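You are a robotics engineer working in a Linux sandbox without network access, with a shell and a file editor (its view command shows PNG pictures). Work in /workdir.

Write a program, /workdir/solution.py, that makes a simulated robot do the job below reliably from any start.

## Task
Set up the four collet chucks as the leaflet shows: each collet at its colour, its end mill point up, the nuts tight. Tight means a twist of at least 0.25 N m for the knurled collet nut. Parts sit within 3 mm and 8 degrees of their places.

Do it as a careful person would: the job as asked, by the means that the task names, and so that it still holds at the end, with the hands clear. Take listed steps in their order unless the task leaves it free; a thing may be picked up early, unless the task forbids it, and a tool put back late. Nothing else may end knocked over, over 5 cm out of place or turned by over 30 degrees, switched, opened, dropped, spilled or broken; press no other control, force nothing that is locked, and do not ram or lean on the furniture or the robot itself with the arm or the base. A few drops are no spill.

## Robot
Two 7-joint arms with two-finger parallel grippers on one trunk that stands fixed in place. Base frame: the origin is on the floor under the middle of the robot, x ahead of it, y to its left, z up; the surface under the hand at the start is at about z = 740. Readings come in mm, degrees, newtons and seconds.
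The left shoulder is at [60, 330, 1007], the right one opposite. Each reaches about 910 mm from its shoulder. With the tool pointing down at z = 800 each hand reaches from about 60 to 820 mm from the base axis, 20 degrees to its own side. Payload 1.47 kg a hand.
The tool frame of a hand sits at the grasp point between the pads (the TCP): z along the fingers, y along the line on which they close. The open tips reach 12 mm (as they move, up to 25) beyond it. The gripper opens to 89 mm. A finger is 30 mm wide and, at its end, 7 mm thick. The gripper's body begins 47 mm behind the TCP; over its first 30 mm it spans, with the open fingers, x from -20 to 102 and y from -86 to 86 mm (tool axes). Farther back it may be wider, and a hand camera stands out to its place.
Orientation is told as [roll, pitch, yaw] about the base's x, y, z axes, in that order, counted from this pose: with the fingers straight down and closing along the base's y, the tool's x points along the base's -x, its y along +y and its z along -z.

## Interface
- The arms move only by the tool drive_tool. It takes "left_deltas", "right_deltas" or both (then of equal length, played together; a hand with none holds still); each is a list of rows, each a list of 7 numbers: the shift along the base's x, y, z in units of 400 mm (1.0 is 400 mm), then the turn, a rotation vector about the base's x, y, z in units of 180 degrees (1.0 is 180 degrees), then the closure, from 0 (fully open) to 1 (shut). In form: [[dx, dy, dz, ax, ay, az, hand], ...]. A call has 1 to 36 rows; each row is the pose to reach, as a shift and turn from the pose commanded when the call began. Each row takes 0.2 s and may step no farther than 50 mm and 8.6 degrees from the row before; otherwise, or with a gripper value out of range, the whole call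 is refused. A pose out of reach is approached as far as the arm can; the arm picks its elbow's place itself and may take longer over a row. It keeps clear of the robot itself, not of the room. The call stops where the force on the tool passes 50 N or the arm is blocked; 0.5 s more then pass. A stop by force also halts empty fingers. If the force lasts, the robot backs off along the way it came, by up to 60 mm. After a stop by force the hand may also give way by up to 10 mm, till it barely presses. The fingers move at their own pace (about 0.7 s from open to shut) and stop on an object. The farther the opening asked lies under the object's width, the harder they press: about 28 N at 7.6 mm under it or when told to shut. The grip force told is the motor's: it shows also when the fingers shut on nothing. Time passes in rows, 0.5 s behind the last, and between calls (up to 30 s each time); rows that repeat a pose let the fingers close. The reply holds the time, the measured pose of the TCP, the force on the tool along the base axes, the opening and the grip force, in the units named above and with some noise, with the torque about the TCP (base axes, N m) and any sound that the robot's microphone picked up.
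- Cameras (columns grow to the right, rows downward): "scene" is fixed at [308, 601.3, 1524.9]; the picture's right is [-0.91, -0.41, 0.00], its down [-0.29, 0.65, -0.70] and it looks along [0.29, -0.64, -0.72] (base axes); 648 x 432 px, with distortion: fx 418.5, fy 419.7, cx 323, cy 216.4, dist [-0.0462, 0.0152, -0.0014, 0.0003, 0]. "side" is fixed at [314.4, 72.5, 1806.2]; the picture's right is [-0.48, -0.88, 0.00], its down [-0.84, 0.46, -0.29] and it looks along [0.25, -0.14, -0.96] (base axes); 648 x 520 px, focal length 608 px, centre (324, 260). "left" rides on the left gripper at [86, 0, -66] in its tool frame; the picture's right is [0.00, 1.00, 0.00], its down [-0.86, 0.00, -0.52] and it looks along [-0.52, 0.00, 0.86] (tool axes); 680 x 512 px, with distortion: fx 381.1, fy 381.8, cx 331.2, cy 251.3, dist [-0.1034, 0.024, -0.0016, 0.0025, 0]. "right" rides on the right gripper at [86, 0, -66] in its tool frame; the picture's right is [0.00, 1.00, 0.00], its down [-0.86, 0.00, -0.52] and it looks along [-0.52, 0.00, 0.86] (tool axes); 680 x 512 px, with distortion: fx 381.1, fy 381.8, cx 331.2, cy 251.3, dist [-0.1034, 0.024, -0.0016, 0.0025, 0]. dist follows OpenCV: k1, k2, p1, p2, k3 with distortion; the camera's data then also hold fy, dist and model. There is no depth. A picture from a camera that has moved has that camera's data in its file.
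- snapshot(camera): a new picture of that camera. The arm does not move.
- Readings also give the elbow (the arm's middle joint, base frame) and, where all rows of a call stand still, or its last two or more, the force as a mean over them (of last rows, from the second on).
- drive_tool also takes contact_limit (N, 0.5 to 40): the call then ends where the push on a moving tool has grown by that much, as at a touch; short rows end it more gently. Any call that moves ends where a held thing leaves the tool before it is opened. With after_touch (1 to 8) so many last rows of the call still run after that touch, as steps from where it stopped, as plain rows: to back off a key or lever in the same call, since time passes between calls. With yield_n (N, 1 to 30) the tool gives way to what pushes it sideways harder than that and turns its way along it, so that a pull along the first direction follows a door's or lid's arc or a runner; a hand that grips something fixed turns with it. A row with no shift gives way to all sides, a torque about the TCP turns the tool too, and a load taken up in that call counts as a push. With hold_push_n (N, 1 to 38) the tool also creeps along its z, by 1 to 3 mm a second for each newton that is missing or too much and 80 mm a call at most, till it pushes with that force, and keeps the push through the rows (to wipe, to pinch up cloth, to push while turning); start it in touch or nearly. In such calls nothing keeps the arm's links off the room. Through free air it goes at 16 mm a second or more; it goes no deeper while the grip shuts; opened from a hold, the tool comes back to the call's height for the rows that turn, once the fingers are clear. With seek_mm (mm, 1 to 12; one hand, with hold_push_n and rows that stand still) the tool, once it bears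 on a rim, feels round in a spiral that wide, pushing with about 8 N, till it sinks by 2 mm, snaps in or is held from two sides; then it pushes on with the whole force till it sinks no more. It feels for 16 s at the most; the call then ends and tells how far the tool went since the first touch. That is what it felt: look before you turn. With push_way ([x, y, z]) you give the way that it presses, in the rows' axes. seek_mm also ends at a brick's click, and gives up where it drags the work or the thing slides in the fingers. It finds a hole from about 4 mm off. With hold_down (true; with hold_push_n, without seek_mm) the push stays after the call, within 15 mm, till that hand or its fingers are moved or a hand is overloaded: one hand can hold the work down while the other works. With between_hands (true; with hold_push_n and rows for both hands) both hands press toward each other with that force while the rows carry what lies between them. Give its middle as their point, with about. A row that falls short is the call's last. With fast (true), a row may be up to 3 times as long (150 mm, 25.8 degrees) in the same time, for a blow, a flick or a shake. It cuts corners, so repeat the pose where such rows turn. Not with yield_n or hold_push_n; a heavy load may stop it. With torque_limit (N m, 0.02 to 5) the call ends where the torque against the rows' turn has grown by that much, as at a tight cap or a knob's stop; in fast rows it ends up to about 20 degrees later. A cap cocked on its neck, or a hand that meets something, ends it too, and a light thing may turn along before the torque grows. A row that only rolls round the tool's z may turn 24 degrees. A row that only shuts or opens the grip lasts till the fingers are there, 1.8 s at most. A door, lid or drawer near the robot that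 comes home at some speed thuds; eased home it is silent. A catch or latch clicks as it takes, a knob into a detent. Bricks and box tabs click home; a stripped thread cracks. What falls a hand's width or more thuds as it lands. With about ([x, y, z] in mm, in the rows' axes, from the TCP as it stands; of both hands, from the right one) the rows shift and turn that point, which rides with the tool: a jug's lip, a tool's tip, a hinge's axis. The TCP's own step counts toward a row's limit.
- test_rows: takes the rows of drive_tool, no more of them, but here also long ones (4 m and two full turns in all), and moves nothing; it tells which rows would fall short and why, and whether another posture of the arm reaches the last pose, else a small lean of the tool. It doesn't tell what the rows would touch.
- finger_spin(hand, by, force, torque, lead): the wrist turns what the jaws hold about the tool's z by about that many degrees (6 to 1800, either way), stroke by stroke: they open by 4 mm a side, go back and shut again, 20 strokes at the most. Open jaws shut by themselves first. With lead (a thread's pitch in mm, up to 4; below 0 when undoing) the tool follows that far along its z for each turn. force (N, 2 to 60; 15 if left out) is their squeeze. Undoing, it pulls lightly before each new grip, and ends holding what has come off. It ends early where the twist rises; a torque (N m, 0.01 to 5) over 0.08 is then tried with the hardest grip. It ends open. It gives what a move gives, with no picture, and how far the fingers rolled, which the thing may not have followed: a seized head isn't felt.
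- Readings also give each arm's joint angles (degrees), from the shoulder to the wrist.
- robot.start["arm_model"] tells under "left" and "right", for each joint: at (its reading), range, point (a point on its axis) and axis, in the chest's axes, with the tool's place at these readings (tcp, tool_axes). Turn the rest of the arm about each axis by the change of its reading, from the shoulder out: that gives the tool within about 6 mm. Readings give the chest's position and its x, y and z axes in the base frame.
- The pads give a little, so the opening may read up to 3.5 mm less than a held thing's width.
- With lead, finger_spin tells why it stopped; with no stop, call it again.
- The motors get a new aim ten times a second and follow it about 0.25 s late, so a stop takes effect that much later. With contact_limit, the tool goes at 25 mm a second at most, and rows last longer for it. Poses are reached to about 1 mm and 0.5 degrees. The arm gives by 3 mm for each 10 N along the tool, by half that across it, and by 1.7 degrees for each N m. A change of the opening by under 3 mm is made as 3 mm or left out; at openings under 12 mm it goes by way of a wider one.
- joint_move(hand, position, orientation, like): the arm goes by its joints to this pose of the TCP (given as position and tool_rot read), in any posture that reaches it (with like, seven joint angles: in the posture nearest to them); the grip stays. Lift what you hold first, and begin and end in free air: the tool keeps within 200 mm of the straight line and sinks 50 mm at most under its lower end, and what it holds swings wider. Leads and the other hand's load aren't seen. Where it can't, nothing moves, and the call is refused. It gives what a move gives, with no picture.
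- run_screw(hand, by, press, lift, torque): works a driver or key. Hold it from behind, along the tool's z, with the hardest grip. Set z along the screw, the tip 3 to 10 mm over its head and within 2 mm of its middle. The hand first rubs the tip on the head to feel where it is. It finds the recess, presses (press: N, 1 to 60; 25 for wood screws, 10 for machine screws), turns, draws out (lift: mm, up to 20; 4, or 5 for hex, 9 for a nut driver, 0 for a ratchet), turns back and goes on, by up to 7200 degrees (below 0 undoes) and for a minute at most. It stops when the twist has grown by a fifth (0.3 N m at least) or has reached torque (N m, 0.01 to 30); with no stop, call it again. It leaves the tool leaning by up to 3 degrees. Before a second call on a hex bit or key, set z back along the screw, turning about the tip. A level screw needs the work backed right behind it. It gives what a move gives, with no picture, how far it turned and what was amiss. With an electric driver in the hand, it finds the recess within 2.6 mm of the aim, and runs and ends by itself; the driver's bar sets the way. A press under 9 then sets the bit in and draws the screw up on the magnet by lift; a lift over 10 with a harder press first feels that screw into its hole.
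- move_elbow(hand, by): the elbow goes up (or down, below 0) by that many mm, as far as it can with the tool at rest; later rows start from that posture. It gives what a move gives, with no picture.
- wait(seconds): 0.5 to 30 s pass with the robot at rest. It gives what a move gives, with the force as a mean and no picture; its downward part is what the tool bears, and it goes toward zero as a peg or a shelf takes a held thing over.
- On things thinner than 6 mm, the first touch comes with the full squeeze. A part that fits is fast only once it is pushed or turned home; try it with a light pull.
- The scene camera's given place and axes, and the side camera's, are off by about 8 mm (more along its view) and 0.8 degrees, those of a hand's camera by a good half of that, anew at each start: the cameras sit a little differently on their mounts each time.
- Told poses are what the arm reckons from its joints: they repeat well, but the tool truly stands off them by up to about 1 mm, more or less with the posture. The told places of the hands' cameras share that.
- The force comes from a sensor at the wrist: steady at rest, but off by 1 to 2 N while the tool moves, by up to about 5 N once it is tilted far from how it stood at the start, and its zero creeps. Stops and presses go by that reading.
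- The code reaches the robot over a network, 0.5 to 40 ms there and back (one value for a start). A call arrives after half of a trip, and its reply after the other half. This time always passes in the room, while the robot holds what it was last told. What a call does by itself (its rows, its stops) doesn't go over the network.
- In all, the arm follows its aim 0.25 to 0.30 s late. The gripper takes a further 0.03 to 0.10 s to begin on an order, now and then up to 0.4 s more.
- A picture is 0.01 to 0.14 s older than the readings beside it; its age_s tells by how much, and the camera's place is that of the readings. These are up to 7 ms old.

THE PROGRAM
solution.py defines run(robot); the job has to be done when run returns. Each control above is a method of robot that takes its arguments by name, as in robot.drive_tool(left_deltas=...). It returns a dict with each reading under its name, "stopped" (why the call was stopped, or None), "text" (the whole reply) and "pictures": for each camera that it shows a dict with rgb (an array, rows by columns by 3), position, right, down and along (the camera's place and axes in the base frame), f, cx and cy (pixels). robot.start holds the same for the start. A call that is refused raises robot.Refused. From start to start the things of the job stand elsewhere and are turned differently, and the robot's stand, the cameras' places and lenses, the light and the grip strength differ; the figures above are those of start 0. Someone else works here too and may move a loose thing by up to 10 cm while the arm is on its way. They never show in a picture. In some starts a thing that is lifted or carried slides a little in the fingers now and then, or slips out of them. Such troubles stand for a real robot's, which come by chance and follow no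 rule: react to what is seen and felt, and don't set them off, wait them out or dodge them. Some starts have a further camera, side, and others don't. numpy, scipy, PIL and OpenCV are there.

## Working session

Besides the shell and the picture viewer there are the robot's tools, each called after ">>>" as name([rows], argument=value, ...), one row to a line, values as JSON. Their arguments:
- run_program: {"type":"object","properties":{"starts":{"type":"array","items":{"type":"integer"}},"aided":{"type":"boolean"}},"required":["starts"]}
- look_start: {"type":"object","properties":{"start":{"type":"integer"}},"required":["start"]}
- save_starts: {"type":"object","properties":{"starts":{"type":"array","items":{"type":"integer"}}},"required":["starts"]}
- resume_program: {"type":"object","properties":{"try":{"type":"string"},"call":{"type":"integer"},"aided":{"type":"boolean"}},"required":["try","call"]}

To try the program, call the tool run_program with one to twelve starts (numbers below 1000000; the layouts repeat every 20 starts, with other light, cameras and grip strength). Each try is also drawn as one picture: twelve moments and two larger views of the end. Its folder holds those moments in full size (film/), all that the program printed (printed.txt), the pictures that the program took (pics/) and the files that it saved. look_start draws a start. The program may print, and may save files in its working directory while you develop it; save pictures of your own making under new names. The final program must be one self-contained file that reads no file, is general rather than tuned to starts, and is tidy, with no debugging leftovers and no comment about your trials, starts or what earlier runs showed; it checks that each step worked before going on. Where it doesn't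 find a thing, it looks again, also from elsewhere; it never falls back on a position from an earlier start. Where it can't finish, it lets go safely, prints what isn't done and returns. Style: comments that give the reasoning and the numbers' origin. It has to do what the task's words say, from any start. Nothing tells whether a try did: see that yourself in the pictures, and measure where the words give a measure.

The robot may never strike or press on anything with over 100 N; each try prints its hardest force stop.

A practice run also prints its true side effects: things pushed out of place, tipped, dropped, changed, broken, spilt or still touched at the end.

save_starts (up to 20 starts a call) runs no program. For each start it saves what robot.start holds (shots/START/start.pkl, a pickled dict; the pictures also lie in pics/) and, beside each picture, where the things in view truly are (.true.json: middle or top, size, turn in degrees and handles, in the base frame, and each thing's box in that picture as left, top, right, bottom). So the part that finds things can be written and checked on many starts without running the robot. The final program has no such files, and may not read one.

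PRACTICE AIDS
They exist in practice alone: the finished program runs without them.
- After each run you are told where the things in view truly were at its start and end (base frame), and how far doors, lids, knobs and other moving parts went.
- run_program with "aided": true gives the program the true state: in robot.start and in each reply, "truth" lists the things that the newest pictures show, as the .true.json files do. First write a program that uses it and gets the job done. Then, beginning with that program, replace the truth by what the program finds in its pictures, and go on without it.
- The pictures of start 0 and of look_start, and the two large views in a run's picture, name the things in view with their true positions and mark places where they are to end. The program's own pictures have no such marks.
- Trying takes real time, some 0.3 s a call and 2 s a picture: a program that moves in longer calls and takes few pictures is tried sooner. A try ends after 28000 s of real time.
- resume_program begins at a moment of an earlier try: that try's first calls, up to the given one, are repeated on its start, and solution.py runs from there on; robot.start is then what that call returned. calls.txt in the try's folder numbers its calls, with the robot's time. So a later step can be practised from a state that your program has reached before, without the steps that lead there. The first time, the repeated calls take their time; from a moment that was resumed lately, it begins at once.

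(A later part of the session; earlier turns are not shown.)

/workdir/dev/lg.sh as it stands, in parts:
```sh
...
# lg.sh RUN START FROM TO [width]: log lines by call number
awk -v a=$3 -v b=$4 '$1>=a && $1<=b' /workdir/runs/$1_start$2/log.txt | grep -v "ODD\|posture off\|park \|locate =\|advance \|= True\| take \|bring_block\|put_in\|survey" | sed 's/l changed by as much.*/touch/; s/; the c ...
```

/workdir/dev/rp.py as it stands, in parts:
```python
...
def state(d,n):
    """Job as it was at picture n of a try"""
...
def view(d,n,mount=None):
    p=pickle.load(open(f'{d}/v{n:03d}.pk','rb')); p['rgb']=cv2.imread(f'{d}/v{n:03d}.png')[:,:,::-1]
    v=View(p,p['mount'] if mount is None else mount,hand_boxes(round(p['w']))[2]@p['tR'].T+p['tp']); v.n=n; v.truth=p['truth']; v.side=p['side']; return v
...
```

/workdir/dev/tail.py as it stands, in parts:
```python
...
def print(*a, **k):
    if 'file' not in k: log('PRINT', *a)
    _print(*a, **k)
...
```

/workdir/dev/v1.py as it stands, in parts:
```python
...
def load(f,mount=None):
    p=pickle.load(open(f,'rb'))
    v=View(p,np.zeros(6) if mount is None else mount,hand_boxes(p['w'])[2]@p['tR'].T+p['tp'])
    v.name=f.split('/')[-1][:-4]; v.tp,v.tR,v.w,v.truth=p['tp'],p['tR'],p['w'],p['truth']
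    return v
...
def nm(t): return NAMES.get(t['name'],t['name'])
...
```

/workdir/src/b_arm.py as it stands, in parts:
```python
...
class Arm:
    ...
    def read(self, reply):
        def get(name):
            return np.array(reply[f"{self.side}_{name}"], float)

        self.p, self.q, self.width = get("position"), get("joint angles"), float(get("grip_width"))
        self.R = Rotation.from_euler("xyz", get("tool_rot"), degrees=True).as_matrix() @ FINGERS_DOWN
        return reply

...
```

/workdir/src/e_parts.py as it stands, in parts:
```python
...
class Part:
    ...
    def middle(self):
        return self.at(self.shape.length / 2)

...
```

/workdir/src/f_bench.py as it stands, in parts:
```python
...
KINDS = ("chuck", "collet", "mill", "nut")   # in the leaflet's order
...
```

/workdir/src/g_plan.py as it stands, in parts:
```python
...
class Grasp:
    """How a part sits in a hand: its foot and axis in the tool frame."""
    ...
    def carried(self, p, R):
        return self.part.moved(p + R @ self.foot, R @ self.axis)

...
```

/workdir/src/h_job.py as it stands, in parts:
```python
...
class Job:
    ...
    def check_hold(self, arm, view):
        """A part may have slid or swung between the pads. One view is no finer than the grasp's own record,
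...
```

>>> run_program(starts=[100,105,108,109,114,116,117,102,112,115], aided=true)

```text
start 100: the program ran to its end; ended at 1082 s after 510 calls; force stops 0; side effects: none; picture: runs/019_start100/film.png
truly, at the start (base frame, mm): setting block middle [551.0, 27.0, 774.0], turned -52.0 degrees; collet chuck middle [530.0, 360.0, 808.0], turned 90.0 degrees; red collet middle [587.0, -246.0, 763.0], turned 90.0 degrees; six millimetre end mill middle [647.0, -314.0, 774.0], turned 90.0 degrees; collet chuck middle [465.0, 300.0, 792.0], turned -55.0 degrees; yellow collet middle [718.0, -431.0, 757.0], turned 86.0 degrees; eight millimetre end mill middle [647.0, -178.0, 777.0], turned 90.0 degrees; collet chuck middle [610.0, 360.0, 808.0], turned 180.0 degrees; green collet middle [587.0, -178.0, 763.0], turned 90.0 degrees; ten millimetre end mill middle [647.0, -382.0, 782.0], turned 90.0 degrees; collet chuck middle [610.0, 280.0, 808.0], turned 90.0 degrees; blue collet middle [587.0, -314.0, 763.0], turned 90.0 degrees; twelve millimetre end mill middle [647.0, -246.0, 787.0], turned 90.0 degrees; knurled collet nut middle [521.0, -178.0, 767.0], turned 90.0 degrees; knurled collet nut middle [521.0, -246.0, 767.0], turned 90.0 degrees; knurled collet nut middle [473.0, -320.0, 759.0], turned 59.0 degrees
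truly, at the end (base frame, mm): setting block middle [551.0, 27.0, 774.0], turned -52.0 degrees; collet chuck middle [572.0, -1.0, 806.0], turned 128.0 degrees; red collet middle [487.0, 110.0, 850.0], turned 97.0 degrees; six millimetre end mill middle [486.0, 110.0, 861.0], turned 93.0 degrees; collet chuck middle [615.0, -56.0, 806.0], turned -51.0 degrees; yellow collet middle [529.0, 55.0, 850.0], turned 61.0 degrees; eight millimetre end mill middle [529.0, 55.0, 864.0], turned 65.0 degrees; collet chuck middle [529.0, 55.0, 806.0], turned -52.0 degrees; green collet middle [571.0, -1.0, 850.0], turned -172.0 degrees; ten millimetre end mill middle [571.0, -1.0, 869.0], turned -160.0 degrees; collet chuck middle [487.0, 110.0, 806.0], turned 128.0 degrees; blue collet middle [615.0, -56.0, 850.0], turned -174.0 degrees; twelve millimetre end mill middle [615.0, -56.0, 874.0], turned -174.0 degrees; knurled collet nut middle [529.0, 55.0, 861.0], turned 126.0 degrees; knurled collet nut middle [487.0, 110.0, 861.0], turned 122.0 degrees; knurled collet nut middle [615.0, -56.0, 861.0], turned 37.0 degrees
nut for the red socket: the nut isn't where it was; looking again
The red chuck is set up.
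The yellow chuck is set up.
The green chuck is set up.
The blue chuck is set up.

start 105: the program ran to its end; ended at 1077 s after 444 calls; force stops 0; side effects: none; picture: runs/019_start105/film.png
truly, at the start (base frame, mm): setting block middle [567.0, -39.0, 774.0], turned -16.0 degrees; collet chuck middle [579.0, 243.0, 808.0], turned 88.0 degrees; red collet middle [637.0, -346.0, 763.0], turned 90.0 degrees; six millimetre end mill middle [697.0, -414.0, 774.0], turned 90.0 degrees; collet chuck middle [479.0, 141.0, 792.0], turned 127.0 degrees; yellow collet middle [688.0, -575.0, 757.0], turned -34.0 degrees; eight millimetre end mill middle [697.0, -278.0, 777.0], turned 90.0 degrees; collet chuck middle [659.0, 239.0, 808.0], turned 178.0 degrees; green collet middle [637.0, -278.0, 763.0], turned 90.0 degrees; ten millimetre end mill middle [697.0, -482.0, 782.0], turned 90.0 degrees; collet chuck middle [656.0, 160.0, 808.0], turned 88.0 degrees; blue collet middle [637.0, -414.0, 763.0], turned 90.0 degrees; twelve millimetre end mill middle [697.0, -346.0, 787.0], turned 90.0 degrees; knurled collet nut middle [571.0, -278.0, 767.0], turned 90.0 degrees; knurled collet nut middle [571.0, -346.0, 767.0], turned 90.0 degrees; knurled collet nut middle [494.0, -408.0, 751.0], turned 48.0 degrees
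truly, at the end (base frame, mm): setting block middle [567.0, -39.0, 774.0], turned -16.0 degrees; collet chuck middle [533.0, -30.0, 806.0], turned 164.0 degrees; red collet middle [466.0, -10.0, 850.0], turned 115.0 degrees; six millimetre end mill middle [466.0, -10.0, 861.0], turned -139.0 degrees; collet chuck middle [668.0, -68.0, 806.0], turned 165.0 degrees; yellow collet middle [533.0, -30.0, 850.0], turned -49.0 degrees; eight millimetre end mill middle [533.0, -30.0, 864.0], turned 117.0 degrees; collet chuck middle [600.0, -49.0, 806.0], turned 164.0 degrees; green collet middle [600.0, -49.0, 850.0], turned 103.0 degrees; ten millimetre end mill middle [600.0, -49.0, 869.0], turned 131.0 degrees; collet chuck middle [466.0, -10.0, 806.0], turned 165.0 degrees; blue collet middle [668.0, -68.0, 850.0], turned -151.0 degrees; twelve millimetre end mill middle [668.0, -68.0, 874.0], turned 135.0 degrees; knurled collet nut middle [466.0, -10.0, 861.0], turned -152.0 degrees; knurled collet nut middle [533.0, -30.0, 861.0], turned 57.0 degrees; knurled collet nut middle [668.0, -68.0, 861.0], turned 17.0 degrees
The red chuck is set up.
The yellow chuck is set up.
The green chuck is set up.
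The blue chuck is set up.

start 108: the program ran to its end; ended at 1990 s after 758 calls; force stops 0; side effects: none; picture: runs/019_start108/film.png
truly, at the start (base frame, mm): setting block middle [558.0, 158.0, 774.0], turned 18.0 degrees; collet chuck middle [573.0, 429.0, 808.0], turned 92.0 degrees; red collet middle [634.0, -187.0, 763.0], turned 91.0 degrees; six millimetre end mill middle [695.0, -254.0, 774.0], turned 91.0 degrees; collet chuck middle [488.0, 355.0, 792.0], turned 79.0 degrees; yellow collet middle [637.0, -323.0, 763.0], turned 91.0 degrees; eight millimetre end mill middle [692.0, -118.0, 777.0], turned 91.0 degrees; collet chuck middle [652.0, 431.0, 808.0], turned -178.0 degrees; green collet middle [632.0, -119.0, 763.0], turned 91.0 degrees; ten millimetre end mill middle [697.0, -322.0, 782.0], turned 91.0 degrees; collet chuck middle [655.0, 352.0, 808.0], turned 92.0 degrees; blue collet middle [635.0, -255.0, 763.0], turned 91.0 degrees; twelve millimetre end mill middle [693.0, -186.0, 787.0], turned 91.0 degrees; knurled collet nut middle [575.0, -119.0, 767.0], turned -151.0 degrees; knurled collet nut middle [547.0, -225.0, 767.0], turned -150.0 degrees; knurled collet nut middle [569.0, -290.0, 767.0], turned 2.0 degrees
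truly, at the end (base frame, mm): setting block middle [558.0, 158.0, 774.0], turned 18.0 degrees; collet chuck middle [591.0, 169.0, 806.0], turned -162.0 degrees; red collet middle [459.0, 126.0, 850.0], turned -162.0 degrees; six millimetre end mill middle [459.0, 126.0, 861.0], turned 142.0 degrees; collet chuck middle [658.0, 191.0, 806.0], turned 18.0 degrees; yellow collet middle [525.0, 148.0, 850.0], turned 108.0 degrees; eight millimetre end mill middle [525.0, 148.0, 864.0], turned 133.0 degrees; collet chuck middle [458.0, 126.0, 806.0], turned 18.0 degrees; green collet middle [591.0, 169.0, 850.0], turned 78.0 degrees; ten millimetre end mill middle [591.0, 169.0, 869.0], turned -157.0 degrees; collet chuck middle [525.0, 148.0, 806.0], turned -162.0 degrees; blue collet middle [658.0, 191.0, 850.0], turned 178.0 degrees; twelve millimetre end mill middle [658.0, 191.0, 874.0], turned 157.0 degrees; knurled collet nut middle [458.0, 126.0, 861.0], turned -149.0 degrees; knurled collet nut middle [525.0, 148.0, 861.0], turned -174.0 degrees; knurled collet nut middle [591.0, 169.0, 861.0], turned 160.0 degrees
mill for the red socket: the mill doesn't go into the red socket; looking again
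mill for the red socket: no hand gets at the red mill; looking again
nut for the green socket: the nut isn't where it was; looking again
nut for the blue socket: the blue nut didn't come down tight; looking again
The red chuck is set up.
The yellow chuck is set up.
The green chuck is set up.
The blue chuck is set up.

start 109: the program ran to its end; ended at 1177 s after 475 calls; force stops 0; side effects: none; picture: runs/019_start109/film.png
truly, at the start (base frame, mm): setting block middle [604.0, 93.0, 774.0], turned -154.0 degrees; collet chuck middle [578.0, 402.0, 808.0], turned 87.0 degrees; red collet middle [637.0, -196.0, 763.0], turned 90.0 degrees; six millimetre end mill middle [697.0, -264.0, 774.0], turned 90.0 degrees; collet chuck middle [485.0, 351.0, 792.0], turned 139.0 degrees; yellow collet middle [721.0, -431.0, 757.0], turned -61.0 degrees; eight millimetre end mill middle [697.0, -128.0, 777.0], turned 90.0 degrees; collet chuck middle [658.0, 398.0, 808.0], turned 177.0 degrees; green collet middle [637.0, -128.0, 763.0], turned 90.0 degrees; ten millimetre end mill middle [697.0, -332.0, 782.0], turned 90.0 degrees; collet chuck middle [654.0, 318.0, 808.0], turned 87.0 degrees; blue collet middle [637.0, -264.0, 763.0], turned 90.0 degrees; twelve millimetre end mill middle [697.0, -196.0, 787.0], turned 90.0 degrees; knurled collet nut middle [571.0, -128.0, 767.0], turned 90.0 degrees; knurled collet nut middle [571.0, -196.0, 767.0], turned 90.0 degrees; knurled collet nut middle [571.0, -264.0, 767.0], turned 90.0 degrees
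truly, at the end (base frame, mm): setting block middle [604.0, 93.0, 774.0], turned -154.0 degrees; collet chuck middle [698.0, 139.0, 806.0], turned -153.0 degrees; red collet middle [698.0, 139.0, 850.0], turned 131.0 degrees; six millimetre end mill middle [698.0, 139.0, 861.0], turned -161.0 degrees; collet chuck middle [509.0, 47.0, 806.0], turned -155.0 degrees; yellow collet middle [635.0, 109.0, 850.0], turned -32.0 degrees; eight millimetre end mill middle [635.0, 109.0, 864.0], turned 161.0 degrees; collet chuck middle [635.0, 108.0, 806.0], turned -153.0 degrees; green collet middle [572.0, 78.0, 850.0], turned 102.0 degrees; ten millimetre end mill middle [572.0, 77.0, 869.0], turned 159.0 degrees; collet chuck middle [572.0, 78.0, 806.0], turned -155.0 degrees; blue collet middle [510.0, 47.0, 850.0], turned 114.0 degrees; twelve millimetre end mill middle [510.0, 47.0, 874.0], turned 116.0 degrees; knurled collet nut middle [698.0, 139.0, 861.0], turned 84.0 degrees; knurled collet nut middle [572.0, 78.0, 861.0], turned 55.0 degrees; knurled collet nut middle [635.0, 108.0, 861.0], turned -124.0 degrees
The red chuck is set up.
The yellow chuck is set up.
The green chuck is set up.
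The blue chuck is set up.

start 114: the program ran to its end; ended at 2217 s after 1284 calls; force stops 0; side effects: none; picture: runs/019_start114/film.png
truly, at the start (base frame, mm): setting block middle [597.0, 43.0, 774.0], turned -78.0 degrees; collet chuck middle [560.0, 361.0, 808.0], turned 98.0 degrees; red collet middle [634.0, -242.0, 763.0], turned 87.0 degrees; six millimetre end mill middle [690.0, -313.0, 774.0], turned 87.0 degrees; collet chuck middle [572.0, 282.0, 808.0], turned -172.0 degrees; yellow collet middle [725.0, -451.0, 757.0], turned -105.0 degrees; eight millimetre end mill middle [698.0, -178.0, 777.0], turned 87.0 degrees; collet chuck middle [639.0, 373.0, 808.0], turned -172.0 degrees; green collet middle [638.0, -174.0, 763.0], turned 87.0 degrees; ten millimetre end mill middle [686.0, -381.0, 782.0], turned 87.0 degrees; collet chuck middle [651.0, 294.0, 808.0], turned 98.0 degrees; blue collet middle [630.0, -310.0, 763.0], turned 87.0 degrees; twelve millimetre end mill middle [694.0, -245.0, 787.0], turned 87.0 degrees; knurled collet nut middle [572.0, -170.0, 767.0], turned 87.0 degrees; knurled collet nut middle [578.0, -230.0, 767.0], turned -85.0 degrees; knurled collet nut middle [519.0, -301.0, 760.0], turned 74.0 degrees
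truly, at the end (base frame, mm): setting block middle [597.0, 43.0, 774.0], turned -78.0 degrees; collet chuck middle [590.0, 77.0, 806.0], turned 103.0 degrees; red collet middle [574.0, 146.0, 850.0], turned -176.0 degrees; six millimetre end mill middle [599.0, 114.0, 805.0], turned -57.0 degrees; collet chuck middle [604.0, 9.0, 806.0], turned -77.0 degrees; yellow collet middle [589.0, 77.0, 850.0], turned -63.0 degrees; eight millimetre end mill middle [589.0, 77.0, 864.0], turned 112.0 degrees; collet chuck middle [575.0, 146.0, 806.0], turned 102.0 degrees; green collet middle [604.0, 9.0, 850.0], turned -166.0 degrees; ten millimetre end mill middle [604.0, 9.0, 869.0], turned 174.0 degrees; collet chuck middle [620.0, -60.0, 806.0], turned -77.0 degrees; blue collet middle [620.0, -60.0, 850.0], turned 161.0 degrees; twelve millimetre end mill middle [620.0, -60.0, 874.0], turned 160.0 degrees; knurled collet nut middle [590.0, 77.0, 861.0], turned 111.0 degrees; knurled collet nut middle [604.0, 9.0, 861.0], turned -58.0 degrees; knurled collet nut middle [518.0, -301.0, 760.0], turned 74.0 degrees
mill for the red socket: the mill isn't seen in the red socket; looking again
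mill for the red socket: no hand gets at the red mill; looking again
mill for the red socket: no hand gets at the red mill; looking again
mill for the red socket: the red mill isn't where it was; looking again
mill for the red socket: no hand gets at the red mill; looking again
mill for the red socket: no hand gets at the red mill; looking again
mill for the red socket: the red mill isn't where it was; looking again
mill for the red socket: no hand gets at the red mill; looking again
mill for the red socket: no hand gets at the red mill; looking again
mill for the red socket: the red mill isn't where it was; looking again
mill for the red socket: the red mill isn't where it was; looking again
mill for the red socket: the red mill isn't where it was; looking again
mill for the red socket: no hand gets at the red mill; looking again
mill for the red socket: no hand gets at the red mill; looking again
mill for the red socket: no hand gets at the red mill; looking again
mill for the red socket: no hand gets at the red mill; looking again
The red chuck is NOT DONE, from its mill on.
The yellow chuck is set up.
The green chuck is set up.
The blue chuck is set up.

start 116: the program ran to its end; ended at 1094 s after 484 calls; force stops 0; side effects: none; picture: runs/019_start116/film.png
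truly, at the start (base frame, mm): setting block middle [508.0, 36.0, 774.0], turned -171.0 degrees; collet chuck middle [520.0, 320.0, 808.0], turned 87.0 degrees; red collet middle [587.0, -296.0, 763.0], turned 90.0 degrees; six millimetre end mill middle [647.0, -364.0, 774.0], turned 90.0 degrees; collet chuck middle [361.0, 219.0, 763.0], turned 84.0 degrees; yellow collet middle [720.0, -456.0, 757.0], turned -169.0 degrees; eight millimetre end mill middle [647.0, -228.0, 777.0], turned 90.0 degrees; collet chuck middle [600.0, 317.0, 808.0], turned 177.0 degrees; green collet middle [587.0, -228.0, 763.0], turned 90.0 degrees; ten millimetre end mill middle [647.0, -432.0, 782.0], turned 90.0 degrees; collet chuck middle [597.0, 237.0, 808.0], turned 87.0 degrees; blue collet middle [587.0, -364.0, 763.0], turned 90.0 degrees; twelve millimetre end mill middle [647.0, -296.0, 787.0], turned 90.0 degrees; knurled collet nut middle [521.0, -228.0, 767.0], turned 90.0 degrees; knurled collet nut middle [521.0, -296.0, 767.0], turned 90.0 degrees; knurled collet nut middle [453.0, -393.0, 751.0], turned 163.0 degrees
truly, at the end (base frame, mm): setting block middle [508.0, 36.0, 774.0], turned -171.0 degrees; collet chuck middle [612.0, 53.0, 806.0], turned -169.0 degrees; red collet middle [612.0, 53.0, 850.0], turned 162.0 degrees; six millimetre end mill middle [612.0, 53.0, 861.0], turned 149.0 degrees; collet chuck middle [404.0, 19.0, 806.0], turned 10.0 degrees; yellow collet middle [543.0, 42.0, 850.0], turned -101.0 degrees; eight millimetre end mill middle [543.0, 42.0, 864.0], turned 116.0 degrees; collet chuck middle [543.0, 42.0, 806.0], turned -170.0 degrees; green collet middle [474.0, 30.0, 850.0], turned 101.0 degrees; ten millimetre end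 mill middle [474.0, 30.0, 869.0], turned 145.0 degrees; collet chuck middle [474.0, 30.0, 806.0], turned -169.0 degrees; blue collet middle [404.0, 19.0, 850.0], turned 145.0 degrees; twelve millimetre end mill middle [404.0, 19.0, 874.0], turned 141.0 degrees; knurled collet nut middle [612.0, 53.0, 861.0], turned 99.0 degrees; knurled collet nut middle [543.0, 42.0, 861.0], turned 55.0 degrees; knurled collet nut middle [474.0, 30.0, 861.0], turned 112.0 degrees
The red chuck is set up.
The yellow chuck is set up.
The green chuck is set up.
The blue chuck is set up.

start 117: the program ran to its end; ended at 1076 s after 473 calls; force stops 0; side effects: none; picture: runs/019_start117/film.png
truly, at the start (base frame, mm): setting block middle [514.0, 4.0, 774.0], turned 48.0 degrees; collet chuck middle [516.0, 298.0, 808.0], turned 94.0 degrees; red collet middle [587.0, -296.0, 763.0], turned 90.0 degrees; six millimetre end mill middle [647.0, -364.0, 774.0], turned 90.0 degrees; collet chuck middle [521.0, 218.0, 808.0], turned -176.0 degrees; yellow collet middle [587.0, -432.0, 763.0], turned 90.0 degrees; eight millimetre end mill middle [647.0, -228.0, 777.0], turned 90.0 degrees; collet chuck middle [595.0, 303.0, 808.0], turned -176.0 degrees; green collet middle [587.0, -228.0, 763.0], turned 90.0 degrees; ten millimetre end mill middle [647.0, -432.0, 782.0], turned 90.0 degrees; collet chuck middle [601.0, 223.0, 808.0], turned 94.0 degrees; blue collet middle [587.0, -364.0, 763.0], turned 90.0 degrees; twelve millimetre end mill middle [647.0, -296.0, 787.0], turned 90.0 degrees; knurled collet nut middle [521.0, -228.0, 767.0], turned 90.0 degrees; knurled collet nut middle [521.0, -296.0, 767.0], turned 90.0 degrees; knurled collet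 nut middle [456.0, -378.0, 751.0], turned 170.0 degrees
truly, at the end (base frame, mm): setting block middle [514.0, 4.0, 774.0], turned 48.0 degrees; collet chuck middle [491.0, -22.0, 806.0], turned 50.0 degrees; red collet middle [444.0, -75.0, 850.0], turned 109.0 degrees; six millimetre end mill middle [444.0, -75.0, 861.0], turned 169.0 degrees; collet chuck middle [538.0, 30.0, 806.0], turned -130.0 degrees; yellow collet middle [491.0, -22.0, 850.0], turned -129.0 degrees; eight millimetre end mill middle [491.0, -22.0, 864.0], turned 110.0 degrees; collet chuck middle [445.0, -74.0, 806.0], turned -132.0 degrees; green collet middle [538.0, 31.0, 850.0], turned 110.0 degrees; ten millimetre end mill middle [538.0, 31.0, 869.0], turned 138.0 degrees; collet chuck middle [585.0, 82.0, 806.0], turned -130.0 degrees; blue collet middle [585.0, 82.0, 850.0], turned 169.0 degrees; twelve millimetre end mill middle [585.0, 82.0, 874.0], turned 150.0 degrees; knurled collet nut middle [445.0, -74.0, 861.0], turned 78.0 degrees; knurled collet nut middle [491.0, -22.0, 861.0], turned 76.0 degrees; knurled collet nut middle [538.0, 30.0, 861.0], turned 132.0 degrees
nut for the green socket: the part slipped out of the right hand; looking again
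The red chuck is set up.
The yellow chuck is set up.
The green chuck is set up.
The blue chuck is set up.

start 102: the program ran to its end; ended at 1098 s after 509 calls; force stops 0; side effects: none; picture: runs/019_start102/film.png
truly, at the start (base frame, mm): setting block middle [593.0, -4.0, 774.0], turned -12.0 degrees; collet chuck middle [579.0, 255.0, 808.0], turned 93.0 degrees; red collet middle [637.0, -346.0, 763.0], turned 90.0 degrees; six millimetre end mill middle [697.0, -414.0, 774.0], turned 90.0 degrees; collet chuck middle [473.0, 210.0, 792.0], turned 106.0 degrees; yellow collet middle [746.0, -557.0, 757.0], turned -171.0 degrees; eight millimetre end mill middle [697.0, -278.0, 777.0], turned 90.0 degrees; collet chuck middle [659.0, 259.0, 808.0], turned -177.0 degrees; green collet middle [637.0, -278.0, 763.0], turned 90.0 degrees; ten millimetre end mill middle [697.0, -482.0, 782.0], turned 90.0 degrees; collet chuck middle [664.0, 179.0, 808.0], turned 93.0 degrees; blue collet middle [637.0, -414.0, 763.0], turned 90.0 degrees; twelve millimetre end mill middle [697.0, -346.0, 787.0], turned 90.0 degrees; knurled collet nut middle [580.0, -253.0, 767.0], turned -162.0 degrees; knurled collet nut middle [578.0, -354.0, 767.0], turned -92.0 degrees; knurled collet nut middle [491.0, -407.0, 751.0], turned -171.0 degrees
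truly, at the end (base frame, mm): setting block middle [564.0, -29.0, 774.0], turned -11.0 degrees; collet chuck middle [599.0, -35.0, 806.0], turned 171.0 degrees; red collet middle [461.0, -9.0, 850.0], turned 90.0 degrees; six millimetre end mill middle [461.0, -9.0, 861.0], turned -129.0 degrees; collet chuck middle [668.0, -49.0, 806.0], turned -9.0 degrees; yellow collet middle [530.0, -22.0, 850.0], turned -140.0 degrees; eight millimetre end mill middle [530.0, -22.0, 864.0], turned 106.0 degrees; collet chuck middle [530.0, -22.0, 806.0], turned 171.0 degrees; green collet middle [599.0, -36.0, 850.0], turned 110.0 degrees; ten millimetre end mill middle [599.0, -36.0, 869.0], turned 134.0 degrees; collet chuck middle [461.0, -9.0, 806.0], turned 171.0 degrees; blue collet middle [667.0, -48.0, 850.0], turned 155.0 degrees; twelve millimetre end mill middle [667.0, -48.0, 874.0], turned 104.0 degrees; knurled collet nut middle [461.0, -9.0, 861.0], turned -114.0 degrees; knurled collet nut middle [599.0, -35.0, 861.0], turned -139.0 degrees; knurled collet nut middle [668.0, -49.0, 861.0], turned 140.0 degrees
nut for the green socket: the part slipped out of the right hand; looking again
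The red chuck is set up.
The yellow chuck is set up.
The green chuck is set up.
The blue chuck is set up.

start 112: the program ran to its end; ended at 1251 s after 594 calls; force stops 0; side effects: none; picture: runs/019_start112/film.png
truly, at the start (base frame, mm): setting block middle [586.0, 91.0, 774.0], turned 10.0 degrees; collet chuck middle [571.0, 425.0, 808.0], turned 95.0 degrees; red collet middle [637.0, -196.0, 763.0], turned 90.0 degrees; six millimetre end mill middle [697.0, -264.0, 774.0], turned 90.0 degrees; collet chuck middle [506.0, 315.0, 763.0], turned -75.0 degrees; yellow collet middle [771.0, -371.0, 757.0], turned 120.0 degrees; eight millimetre end mill middle [697.0, -128.0, 777.0], turned 90.0 degrees; collet chuck middle [651.0, 433.0, 808.0], turned -175.0 degrees; green collet middle [637.0, -128.0, 763.0], turned 90.0 degrees; ten millimetre end mill middle [697.0, -332.0, 782.0], turned 90.0 degrees; collet chuck middle [658.0, 353.0, 808.0], turned 95.0 degrees; blue collet middle [637.0, -264.0, 763.0], turned 90.0 degrees; twelve millimetre end mill middle [697.0, -196.0, 787.0], turned 90.0 degrees; knurled collet nut middle [571.0, -128.0, 767.0], turned 90.0 degrees; knurled collet nut middle [570.0, -210.0, 767.0], turned -101.0 degrees; knurled collet nut middle [553.0, -285.0, 767.0], turned -74.0 degrees
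truly, at the end (base frame, mm): setting block middle [586.0, 91.0, 774.0], turned 10.0 degrees; collet chuck middle [621.0, 97.0, 806.0], turned -169.0 degrees; red collet middle [483.0, 73.0, 850.0], turned -153.0 degrees; six millimetre end mill middle [483.0, 73.0, 861.0], turned -141.0 degrees; collet chuck middle [690.0, 109.0, 806.0], turned -169.0 degrees; yellow collet middle [552.0, 84.0, 850.0], turned -140.0 degrees; eight millimetre end mill middle [552.0, 84.0, 864.0], turned 113.0 degrees; collet chuck middle [552.0, 85.0, 806.0], turned -170.0 degrees; green collet middle [621.0, 97.0, 850.0], turned 128.0 degrees; ten millimetre end mill middle [620.0, 97.0, 869.0], turned 143.0 degrees; collet chuck middle [483.0, 73.0, 806.0], turned -169.0 degrees; blue collet middle [690.0, 108.0, 850.0], turned 142.0 degrees; twelve millimetre end mill middle [690.0, 108.0, 874.0], turned 143.0 degrees; knurled collet nut middle [483.0, 73.0, 861.0], turned 101.0 degrees; knurled collet nut middle [690.0, 109.0, 861.0], turned -136.0 degrees; knurled collet nut middle [552.0, 85.0, 861.0], turned -142.0 degrees
collet for the blue socket: the right arm can't bring the collet to its socket; looking again
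The red chuck is set up.
The yellow chuck is set up.
The green chuck is set up.
The blue chuck is set up.

start 115: the program ran to its end; ended at 2314 s after 1322 calls; force stops 0; side effects: none; picture: runs/019_start115/film.png
truly, at the start (base frame, mm): setting block middle [668.0, 116.0, 774.0], turned 88.0 degrees; collet chuck middle [580.0, 410.0, 808.0], turned 90.0 degrees; red collet middle [637.0, -196.0, 763.0], turned 90.0 degrees; six millimetre end mill middle [697.0, -264.0, 774.0], turned 90.0 degrees; collet chuck middle [506.0, 288.0, 792.0], turned 132.0 degrees; yellow collet middle [613.0, -423.0, 757.0], turned 117.0 degrees; eight millimetre end mill middle [697.0, -128.0, 777.0], turned 90.0 degrees; collet chuck middle [660.0, 410.0, 808.0], turned 180.0 degrees; green collet middle [637.0, -128.0, 763.0], turned 90.0 degrees; ten millimetre end mill middle [697.0, -332.0, 782.0], turned 90.0 degrees; collet chuck middle [660.0, 330.0, 808.0], turned 90.0 degrees; blue collet middle [637.0, -264.0, 763.0], turned 90.0 degrees; twelve millimetre end mill middle [697.0, -196.0, 787.0], turned 90.0 degrees; knurled collet nut middle [571.0, -128.0, 767.0], turned 90.0 degrees; knurled collet nut middle [571.0, -196.0, 767.0], turned 90.0 degrees; knurled collet nut middle [498.0, -285.0, 751.0], turned -120.0 degrees
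truly, at the end (base frame, mm): setting block middle [668.0, 116.0, 774.0], turned 88.0 degrees; collet chuck middle [667.0, 81.0, 806.0], turned 90.0 degrees; red collet middle [665.0, 11.0, 850.0], turned 119.0 degrees; six millimetre end mill middle [665.0, 12.0, 861.0], turned 154.0 degrees; collet chuck middle [670.0, 221.0, 806.0], turned 87.0 degrees; yellow collet middle [667.0, 81.0, 850.0], turned 159.0 degrees; eight millimetre end mill middle [667.0, 81.0, 864.0], turned 145.0 degrees; collet chuck middle [665.0, 11.0, 806.0], turned -91.0 degrees; green collet middle [668.0, 151.0, 850.0], turned 127.0 degrees; ten millimetre end mill middle [668.0, 152.0, 869.0], turned 161.0 degrees; collet chuck middle [668.0, 151.0, 806.0], turned 89.0 degrees; blue collet middle [670.0, 222.0, 850.0], turned 178.0 degrees; twelve millimetre end mill middle [778.0, 227.0, 746.0], turned -178.0 degrees; knurled collet nut middle [665.0, 11.0, 861.0], turned 89.0 degrees; knurled collet nut middle [667.0, 81.0, 861.0], turned 32.0 degrees; knurled collet nut middle [498.0, -285.0, 751.0], turned -120.0 degrees
mill for the red socket: the mill doesn't go into the red socket; looking again
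mill for the blue socket: the mill isn't seen in the blue socket; looking again
mill for the blue socket: no hand gets at the blue mill; looking again
mill for the blue socket: the left hand found 0.0 mm in place of 12.0; looking again
mill for the blue socket: no hand gets at the blue mill; looking again
mill for the blue socket: no hand gets at the blue mill; looking again
mill for the blue socket: the blue mill isn't where it was; looking again
mill for the blue socket: no blue mill is in view; looking again
mill for the blue socket: no hand gets at the blue mill; looking again
mill for the blue socket: no hand gets at the blue mill; looking again
mill for the blue socket: no hand gets at the blue mill; looking again
mill for the blue socket: no hand gets at the blue mill; looking again
mill for the blue socket: no hand gets at the blue mill; looking again
mill for the blue socket: no hand gets at the blue mill; looking again
mill for the blue socket: no hand gets at the blue mill; looking again
mill for the blue socket: no hand gets at the blue mill; looking again
mill for the blue socket: no hand gets at the blue mill; looking again
The red chuck is set up.
The yellow chuck is set up.
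The green chuck is set up.
The blue chuck is NOT DONE, from its mill on.
```

```bash
cd /workdir && rm -rf runs/*/pics; for s in 114 115 108; do echo "== $s"; n=$(grep -n "PRINT" runs/019_start$s/log.txt | head -1 | cut -d: -f1); sed -n "$((n-22)),${n}p" runs/019_start$s/log.txt | grep -v ODD | sed 's/l changed by as much.*/touch/; s/; the commanded pose.*//; s/  */ /g; s/\[ /[/g; s/= None //' | cut -c1-210; done
```

```text
== 114
 253 404.7 track = 1.00 block[598.4 41.8 282.1] 
 253 404.7 height_seen = 0.41 mark 0.62 err[1.5 -0.9 0.4] T0 
 253 404.7 advance mill 0
 253 404.7 plan <red mill [689.2 -316.6 774.5] t0 s0.53!> 0
 253 404.7 = (right [c0.9 [686.7 -314.4 808.7] z[2 -2 -10] q[4 29 0 99 -16 42 57]] G(red mill foot[-13.1 -0. 61.4] ax[14.8 0. -55.3] o26)) cpu6.8
 253 404.7 take right [c0.9 [686.7 -314.4 808.7] z[2 -2 -10] q[4 29 0 99 -16 42 57]] G(red mill foot[-13.1 -0. 61.4] ax[14.8 0. -55.3] o26)
 256 416.1 track = 0.88 tray[630.1 -277.1 86.6] 
 256 416.1 lastlook 0.31 [0.6 0.7 0. ] err[0.5 -2.3 0.5] T0
 259 420.8 close_on w6.0 off[-0.1 -0.8 -0.2] 
 260 422.2 put_in right 0
 263 426.3 lower right 0 [c3.8 [573.5 144.6 895.5] z[3 0 -10] q[46 41 0 66 -13 64 54]]
 264 426.3 check_hold G(red mill foot[-32.5 0. 54.2] ax[36.6 -0. -44.1] o26) err[-6.6 -1. -0.6] T0 
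 264 426.3 track = 0.83 block[598.3 42.4 282.1] 
 266 430.3 drive_tool {'contact_limit': 3.0} [567.5, 145.0, 908.0] F [-0.3, 0.9, -0.9] M [-0.12, -0.08, -0.1] w 6.0 touch
 267 433.8 drive_tool {'hold_push_n': 5, 'seek_mm': 4} [572.5, 144.1, 894.8] F [-0.1, 0.4, 0.6] M [-0.11, -0.07, -0.09] w 6.0 3 (right hand): it sank and bears again, or is held from two sides
 267 433.8 = True 
 269 435.8 let_go = <red mill [583.4 143.5 861.2] t2 s0.00> 
 269 435.8 confirm right <red mill [583.4 143.5 861.2] t2 s0.00> 0 0
 270 435.8 track = 1.00 block[597.9 42.5 282.2] 
 276 444.2 track = 0.85 block[597.9 42. 282.1] 
 276 444.2 height_seen mark -0.03 err[-23.1 30.7 63.3] T90 
 276 444.2 PRINT mill for the red socket: the mill isn't seen in the red socket; looking again
== 115
 281 462.6 put_in right 0
 284 467.5 lower right 0 [c3.6 [661.8 11.2 895.6] z[2 -1 -10] q[33 39 0 69 -13 63 55]]
 285 467.5 check_hold G(red mill foot[-20.8 0. 68.9] ax[20.6 0. -53.5] o26) err[-0.9 -1. -9.7] T0 
 285 467.5 track = 0.87 block[668.2 114.8 88.4] 
 287 470.6 drive_tool {'contact_limit': 3.0} [660.7, 12.2, 928.7] F [0.2, 0.2, 0.7] M [-0.03, 0.03, -0.01] w 6.1 touch
 288 478.3 drive_tool {'hold_push_n': 5, 'seek_mm': 4} [656.6, 14.2, 919.0] F [0.8, 0.0, 1.3] M [-0.06, 0.05, -0.03] w 6.1 3 (right hand): it sank and bears again, or is held from two sides
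 289 479.3 = False 
 289 479.3 lower right 0 [c3.6 [661.8 11.2 895.6] z[2 -1 -10] q[33 39 0 69 -13 63 55]]
 290 479.3 check_hold G(red mill foot[-20.8 0. 68.9] ax[20.6 0. -53.5] o26) err[-0.6 -1.5 -10.3] T7 
 290 479.3 track = 0.93 block[668.3 114.7 88.4] 
 292 482.5 drive_tool {'contact_limit': 3.0} [660.3, 10.9, 928.4] F [0.3, 0.3, 0.9] M [-0.03, 0.01, -0.01] w 6.1 touch
 293 490.9 drive_tool {'hold_push_n': 5, 'seek_mm': 4} [656.5, 14.5, 918.5] F [1.0, -0.2, 1.4] M [0.01, 0.04, 0.0] w 6.1 3 (right hand): it sank and bears again, or is held from two sides
 294 491.9 = False 
 294 491.9 lower right 0 [c3.6 [661.8 11.2 895.6] z[2 -1 -10] q[33 39 0 69 -13 63 55]]
 295 491.9 check_hold G(red mill foot[-20.8 0. 68.9] ax[20.6 0. -53.5] o26) err[-1.1 -1.4 -11. ] T7 
 295 491.9 track = 0.90 block[668.3 114.6 88.4] 
 297 495.0 drive_tool {'contact_limit': 3.0} [660.9, 11.2, 928.2] F [0.3, 0.2, 0.9] M [-0.04, 0.07, -0.02] w 6.1 touch
 298 503.4 drive_tool {'hold_push_n': 5, 'seek_mm': 4} [656.9, 14.0, 916.8] F [0.7, 0.3, 1.1] M [-0.07, 0.0, -0.02] w 6.1 3 (right hand): it sank and bears again, or is held from two sides
 299 504.4 = False 
 299 504.4 PRINT mill for the red socket: the mill doesn't go into the red socket; looking again
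== 108
 270 435.0 put_in right 0
 273 440.4 lower right 0 [c4.0 [458.8 124.8 892.1] z[0 0 -10] q[49 27 0 84 0 69 61]]
 274 440.4 check_hold G(red mill foot[-4.2 0. 62. ] ax[5.7 -0. -57. ] o26) err[0.7 -0. -3.3] T0 
 274 440.4 track = 0.90 block[558.8 157.8 18.1] 
 276 443.1 drive_tool {'contact_limit': 3.0} [457.1, 126.0, 925.9] F [-0.9, -0.6, 0.9] M [0.08, -0.1, 0.02] w 5.9 touch
 277 450.4 drive_tool {'hold_push_n': 5, 'seek_mm': 4} [453.2, 126.7, 918.5] F [-0.7, -0.7, 0.2] M [0.05, -0.17, 0.02] w 5.9 3 (right hand): it sank and bears again, or is held from two sides
 278 451.2 = False 
 278 451.2 lower right 0 [c4.0 [458.8 124.8 892.1] z[0 0 -10] q[49 27 0 84 0 69 61]]
 279 451.2 check_hold G(red mill foot[-4.2 0. 62. ] ax[5.7 -0. -57. ] o26) err[0.4 -0.3 -3.6] T8 
 279 451.2 track = 0.91 block[558.6 157.5 18.1] 
 281 454.0 drive_tool {'contact_limit': 3.0} [456.8, 126.0, 925.2] F [-0.8, -0.6, 0.9] M [0.07, -0.08, 0.02] w 5.9 touch
 282 471.2 drive_tool {'hold_push_n': 5, 'seek_mm': 4} [452.5, 124.8, 918.6] F [0.2, 1.8, 5.6] M [0.22, -0.09, 0.04] w 5.9 None 
 283 472.3 = False 
 283 472.3 lower right 0 [c4.0 [458.8 124.8 892.1] z[0 0 -10] q[49 27 0 84 0 69 61]]
 284 472.3 check_hold G(red mill foot[-4.2 0. 62. ] ax[5.7 -0. -57. ] o26) err[0.7 -0.2 -3.9] T8 
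 284 472.3 track = 0.96 block[558.9 157.3 18.1] 
 286 475.1 drive_tool {'contact_limit': 3.0} [457.3, 125.5, 924.5] F [-0.3, -0.5, 0.6] M [0.07, -0.09, 0.01] w 5.9 touch
 287 487.7 drive_tool {'hold_push_n': 5, 'seek_mm': 4} [453.9, 125.6, 917.1] F [-0.9, 0.0, 0.7] M [0.07, -0.1, 0.01] w 5.9 3 (right hand): it sank and bears again, or is held from two sides
 288 488.7 = False 
 288 488.7 PRINT mill for the red socket: the mill doesn't go into the red socket; looking again
```

```bash
cd /workdir && cat > dev/hold1.py <<'E'
exec(open('/workdir/dev/rp.py').read())
np.set_printoptions(precision=1,suppress=True,linewidth=200)
rows=[]
for d in sorted(glob.glob('runs/01[5689]_*')):
    prev=None
    for f in sorted(glob.glob(d+'/v*.pk')):
        p=pickle.load(open(f,'rb'))
        if not p['grasp']: prev=None; continue
        first=prev is None; prev=1
        name,foot,axis,w,o=p['grasp']; L=dict(chuck=104,nut=22,collet=34).get(name.split()[-1]) or dict(red=57,yellow=63,green=72,blue=83)[name.split()[0]]
        mid=p['tp']+p['tR']@(foot+axis*L/2); T=[t for t in p['truth'] if nm(t)==name]
        if not T: continue
        t=min(T,key=lambda t:np.linalg.norm(mid-t['centre'])); e=np.array(t['centre'])-mid
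        if np.linalg.norm(e)>40: continue
        rows.append((d,int(f[-6:-3]),name,first,e,e@p['tR'],t['tilt'],math.degrees(math.acos(np.clip((p['tR']@axis)[2],-1,1)))))
pickle.dump(rows,open('dev/holds.pk','wb'))
F=[r for r in rows if r[3]]; print(len(rows),len(F))
for kind in KINDS:
    E=np.array([r[5] for r in F if r[2].endswith(kind)]); print(kind,len(E),'median abs',np.median(np.abs(E),0),'90%',np.percentile(np.abs(E),90,axis=0))
for r in F:
    if np.linalg.norm(r[4])>2.6 or abs(r[6]-r[7])>2.5: print(r[0][5:],r[1],r[2],'base',r[4],'tool',r[5],'T',r[6],round(r[7]))
E
python3 dev/hold1.py | sed 's/  */ /g; s/\[ /[/g'
```

```text
440 422
chuck 138 median abs [0.5 0.3 0.3] 90% [1.3 0.9 1.5]
collet 107 median abs [0.4 0.3 0.3] 90% [1. 0.8 0.7]
mill 102 median abs [0.9 0.4 0.3] 90% [1.8 1.1 0.8]
nut 75 median abs [0.6 0.4 0.3] 90% [1.1 0.9 0.7]
016_start11 212 yellow mill base [-0.5 -2.6 -0.5] tool [-2.5 0.7 0.5] T 0 0
016_start11 297 nut base [1.4 -4.7 -1. ] tool [0.9 -1.4 4.7] T 2 0
016_start18 42 chuck base [0.2 -3.5 2.3] tool [1.3 -0.3 -4. ] T 0 0
016_start19 120 chuck base [0.1 5.2 6. ] tool [5.2 -0.3 -6. ] T 0 0
016_start4 57 green collet base [0.3 -0.1 0.3] tool [0.1 0.3 -0.3] T 3 0
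016_start4 77 blue mill base [-0.2 -0.3 -3.6] tool [0.1 0.3 3.6] T 0 0
016_start7 40 chuck base [0.4 -0.3 -5.9] tool [0.5 -0.1 5.9] T 0 0
018_start12 106 green collet base [0. 1.2 1.3] tool [-1.3 -0.2 1.2] T 3 0
018_start12 261 chuck base [-1.1 -2.9 0.1] tool [0.8 0.8 2.9] T 1 0
018_start15 72 chuck base [-2.2 0.9 1.5] tool [-2.3 0.3 -1.5] T 0 0
018_start15 112 chuck base [-3.9 -13.7 1.7] tool [11.3 -0. 8.8] T 26 0
018_start15 191 yellow collet base [0.7 3.5 -0.5] tool [0.1 -2.7 2.3] T 8 0
018_start18 300 chuck base [0.3 2.4 3. ] tool [2.4 0. -3. ] T 2 0
018_start18 307 chuck base [-0.4 -3.4 -1.3] tool [2.1 0.1 -2.9] T 0 0
018_start18 314 red collet base [0.6 -0.5 -0. ] tool [-0.2 0.7 0. ] T 3 0
018_start18 393 nut base [-0. 1.4 -0.7] tool [-1.3 0.2 -0.9] T 3 0
018_start19 85 chuck base [-1.8 -19.2 1.2] tool [-6.1 -0.4 18.3] T 25 0
018_start4 54 green collet base [-0.7 -1.1 -0.1] tool [-1.3 -0. 0.1] T 3 0
018_start6 164 yellow collet base [0.1 0.2 0. ] tool [-0. -0. 0.2] T 3 0
018_start6 470 green collet base [-0.7 -1.1 1.6] tool [1.2 0.6 -1.6] T 3 0
019_start108 111 green mill base [-2.3 -1.3 0.1] tool [-2.4 -0.9 -0.7] T 0 0
019_start109 43 red collet base [0.6 0.4 -3.7] tool [-1.3 -0.1 3.5] T 0 0
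019_start109 51 yellow collet base [-0.3 0.5 -2.5] tool [-0.8 -0.6 2.4] T 5 0
019_start109 57 blue collet base [-0.2 -0.5 0.1] tool [0.1 0.6 -0.1] T 3 0
019_start109 63 yellow mill base [-3.4 -2.8 0.6] tool [-4.1 -0.1 -1.7] T 7 0
019_start109 76 blue mill base [-0.3 -0.2 -4.4] tool [0. 0.3 4.4] T 0 0
019_start112 42 chuck base [13.1 -1.9 -0.4] tool [9.1 0.7 9.6] T 24 0
019_start115 88 red mill base [0.3 1.1 2.7] tool [2.7 -0.8 0.8] T 0 0
```

```bash
cd /workdir && cat > dev/hold2.py <<'E'
exec(open('/workdir/dev/rp.py').read())
np.set_printoptions(precision=1,suppress=True,linewidth=200)
rows=pickle.load(open('dev/holds.pk','rb')); J=None
for d,n,name,first,e,et,T,T0 in rows:
    if not first: continue
    p=pickle.load(open(f'{d}/v{n:03d}.pk','rb'))
    if J is None: J=state(d,n)[0]
    a=J.arms[0]; a.p,a.R=p['tp'],p['tR']; _,foot,axis,w,o=p['grasp']; a.grasp=Grasp(Part(name,J.bench.shapes[name],foot,axis),foot,axis,w,o)
    b=a.grasp.carried(a.p,a.R); true=b.middle()+e
    J.check_hold(a,view(d,n)); c=a.grasp.carried(a.p,a.R); tl=math.degrees(math.acos(min(1,c.axis@b.axis)))
    if np.linalg.norm(c.middle()-b.middle())>0.01: print(d[5:],n,name,'err',e,'->',true-c.middle(),'T',T,'turned %.0f'%tl, 'WORSE' if np.linalg.norm(true-c.middle())>np.linalg.norm(e)+1 else '')
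E
python3 dev/hold2.py | sed 's/  */ /g; s/\[ /[/g' | sort -k3,4 | cut -c1-110
```

```text
016_start11 218 blue mill err [0. -1.7 0.1] -> [-2.8 -2.6 9. ] T 0 turned 0 WORSE
016_start4 72 blue mill err [-0.9 -0. 0.2] -> [-0.8 -0. -2.9] T 1 turned 0 WORSE
016_start4 77 blue mill err [-0.2 -0.3 -3.6] -> [-0.2 -0.2 -1.4] T 0 turned 0 
019_start115 99 blue mill err [-0.4 1.7 0.1] -> [3.1 -4.7 -4.7] T 0 turned 12 WORSE
016_start11 50 chuck err [-1.3 0.1 0.8] -> [0.5 -1.5 1.3] T 1 turned 1 
016_start7 40 chuck err [0.4 -0.3 -5.9] -> [1. -1. 0.7] T 0 turned 2 
018_start15 112 chuck err [-3.9 -13.7 1.7] -> [-0.1 -0.5 1.5] T 26 turned 24 
018_start15 28 chuck err [-0.9 0.1 -0.2] -> [1. -1. 2.6] T 0 turned 1 WORSE
018_start15 72 chuck err [-2.2 0.9 1.5] -> [0.2 -0.5 2.3] T 0 turned 0 
018_start19 85 chuck err [-1.8 -19.2 1.2] -> [-0.8 -5.2 -0.5] T 25 turned 25 
018_start2 172 chuck err [-0.9 -0.1 -0.3] -> [-1. 2.4 1.6] T 0 turned 4 WORSE
018_start2 430 chuck err [-0.3 1.3 -0.4] -> [-0.1 0.7 -0.4] T 0 turned 2 
019_start102 31 chuck err [1.3 2. -0.2] -> [0.1 -0.5 1.9] T 0 turned 0 
019_start112 42 chuck err [13.1 -1.9 -0.4] -> [0.9 -0.8 0.4] T 24 turned 20 
016_start11 64 green collet err [-0.6 -1.5 1.4] -> [0.8 1.1 3. ] T 0 turned 0 WORSE
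016_start12 70 green mill err [0.1 -0.4 -0.1] -> [2.8 0. 6.9] T 0 turned 0 WORSE
016_start4 69 green mill err [0.7 -0.4 -0.1] -> [2.2 -0.5 6.7] T 1 turned 4 WORSE
018_start6 545 green mill err [-1.8 -1.2 0.4] -> [1.7 0.9 1.5] T 0 turned 9 
019_start108 111 green mill err [-2.3 -1.3 0.1] -> [-0.3 1. 0.9] T 0 turned 0 
019_start114 145 green mill err [-1.6 1.1 -0.5] -> [1.5 1.8 3.7] T 0 turned 0 WORSE
016_start11 297 nut err [1.4 -4.7 -1. ] -> [1.7 -5.1 2.9] T 2 turned 3 WORSE
016_start11 324 nut err [0.1 -0.9 0.8] -> [0. 0.4 0.2] T 1 turned 4 
016_start11 346 nut err [-0.6 -1.7 0.5] -> [-0. -1.5 -0.5] T 0 turned 5 
018_start10 220 nut err [-0.1 0.1 0.2] -> [0.2 0.4 -0.3] T 0 turned 2 
018_start15 582 nut err [0. -0.5 0.1] -> [0. -0.5 1. ] T 0 turned 2 
019_start108 155 nut err [-0.5 -0.2 0.7] -> [-0.3 0.1 -0.2] T 0 turned 2 
019_start117 96 nut err [0.9 -0.4 -0.3] -> [0.9 -0.4 0.7] T 0 turned 2 
018_start19 137 red collet err [0.1 -0. 0.3] -> [0. -0.1 -2.5] T 2 turned 0 WORSE
019_start109 43 red collet err [0.6 0.4 -3.7] -> [-0.3 -0.1 -1.6] T 0 turned 2 
019_start114 44 red collet err [-1.1 1.1 -0.1] -> [-1.1 1.1 1.5] T 0 turned 0 
015_start1 58 red mill err [0.1 -0.5 -0.1] -> [0.5 0.1 1.7] T 0 turned 2 WORSE
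015_start3 70 red mill err [0.9 0.2 0.4] -> [2.2 2.8 4.3] T 0 turned 0 WORSE
016_start13 61 red mill err [0.5 0.5 -0.6] -> [0.8 1.1 1.9] T 0 turned 3 WORSE
016_start18 196 red mill err [0.8 0.9 -0.3] -> [2. 4. 8.1] T 0 turned 1 WORSE
016_start7 199 red mill err [0.3 0.4 0.2] -> [0.4 0.5 5.7] T 0 turned 0 WORSE
018_start15 202 red mill err [0.2 2.4 0. ] -> [-1. 1.2 4.2] T 0 turned 5 WORSE
018_start15 393 red mill err [-0.4 1.6 0.6] -> [-5.2 -1. 2.6] T 0 turned 15 WORSE
018_start18 331 red mill err [1. -0.7 0.1] -> [1.2 -0.8 1.6] T 0 turned 1 
018_start19 309 red mill err [0.4 0.7 0.1] -> [0.4 1.6 5. ] T 0 turned 3 WORSE
018_start4 81 red mill err [0.3 0.4 -0.3] -> [0.4 0.5 4. ] T 0 turned 0 WORSE
019_start100 58 red mill err [-1.6 0.9 0.5] -> [-0.1 0.2 3. ] T 0 turned 6 WORSE
019_start105 58 red mill err [-1. -1.1 0.5] -> [0.3 0.1 3.3] T 0 turned 7 WORSE
019_start108 61 red mill err [-2.3 0.4 0.2] -> [-0.7 0. 3.3] T 0 turned 6 WORSE
019_start109 60 red mill err [-1.6 0.2 -0.5] -> [0.3 1.2 3.5] T 0 turned 1 WORSE
019_start112 89 red mill err [-0.8 -1. -0.2] -> [-0.3 0.3 4.6] T 0 turned 5 WORSE
019_start114 59 red mill err [-1.7 1.4 -0.3] -> [6.6 1. 0.6] T 0 turned 24 WORSE
019_start115 64 red mill err [-1. 1.7 0.2] -> [0.9 1. 9.7] T 0 turned 6 WORSE
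019_start116 63 red mill err [-0.6 -0. 0.3] -> [0.9 -0.6 4.5] T 0 turned 5 WORSE
018_start15 191 yellow collet err [0.7 3.5 -0.5] -> [-3.8 1. 1.9] T 8 turned 12 
018_start6 164 yellow collet err [0.1 0.2 0. ] -> [-2. -8.1 -1.5] T 3 turned 25 WORSE
018_start6 365 yellow collet err [0.2 0.4 0.4] -> [0.2 0.4 -1.9] T 2 turned 0 WORSE
018_start6 387 yellow collet err [0.2 0.6 0.8] -> [0.2 0.6 -1.8] T 1 turned 0 
019_start109 51 yellow collet err [-0.3 0.5 -2.5] -> [-1.5 0.2 -2.5] T 5 turned 4 
016_start11 212 yellow mill err [-0.5 -2.6 -0.5] -> [0.8 0. 2.2] T 0 turned 0 
018_start4 107 yellow mill err [-0.9 0.8 -0. ] -> [1.3 -1.6 1.3] T 0 turned 1 WORSE
018_start6 945 yellow mill err [1. 0.2 -0.5] -> [2. 1.4 4.5] T 0 turned 4 WORSE
019_start109 63 yellow mill err [-3.4 -2.8 0.6] -> [-2.1 -1.7 -2.1] T 7 turned 3 
019_start114 142 yellow mill err [-1.7 1.4 0.4] -> [0.1 0.8 6.4] T 0 turned 6 WORSE
```

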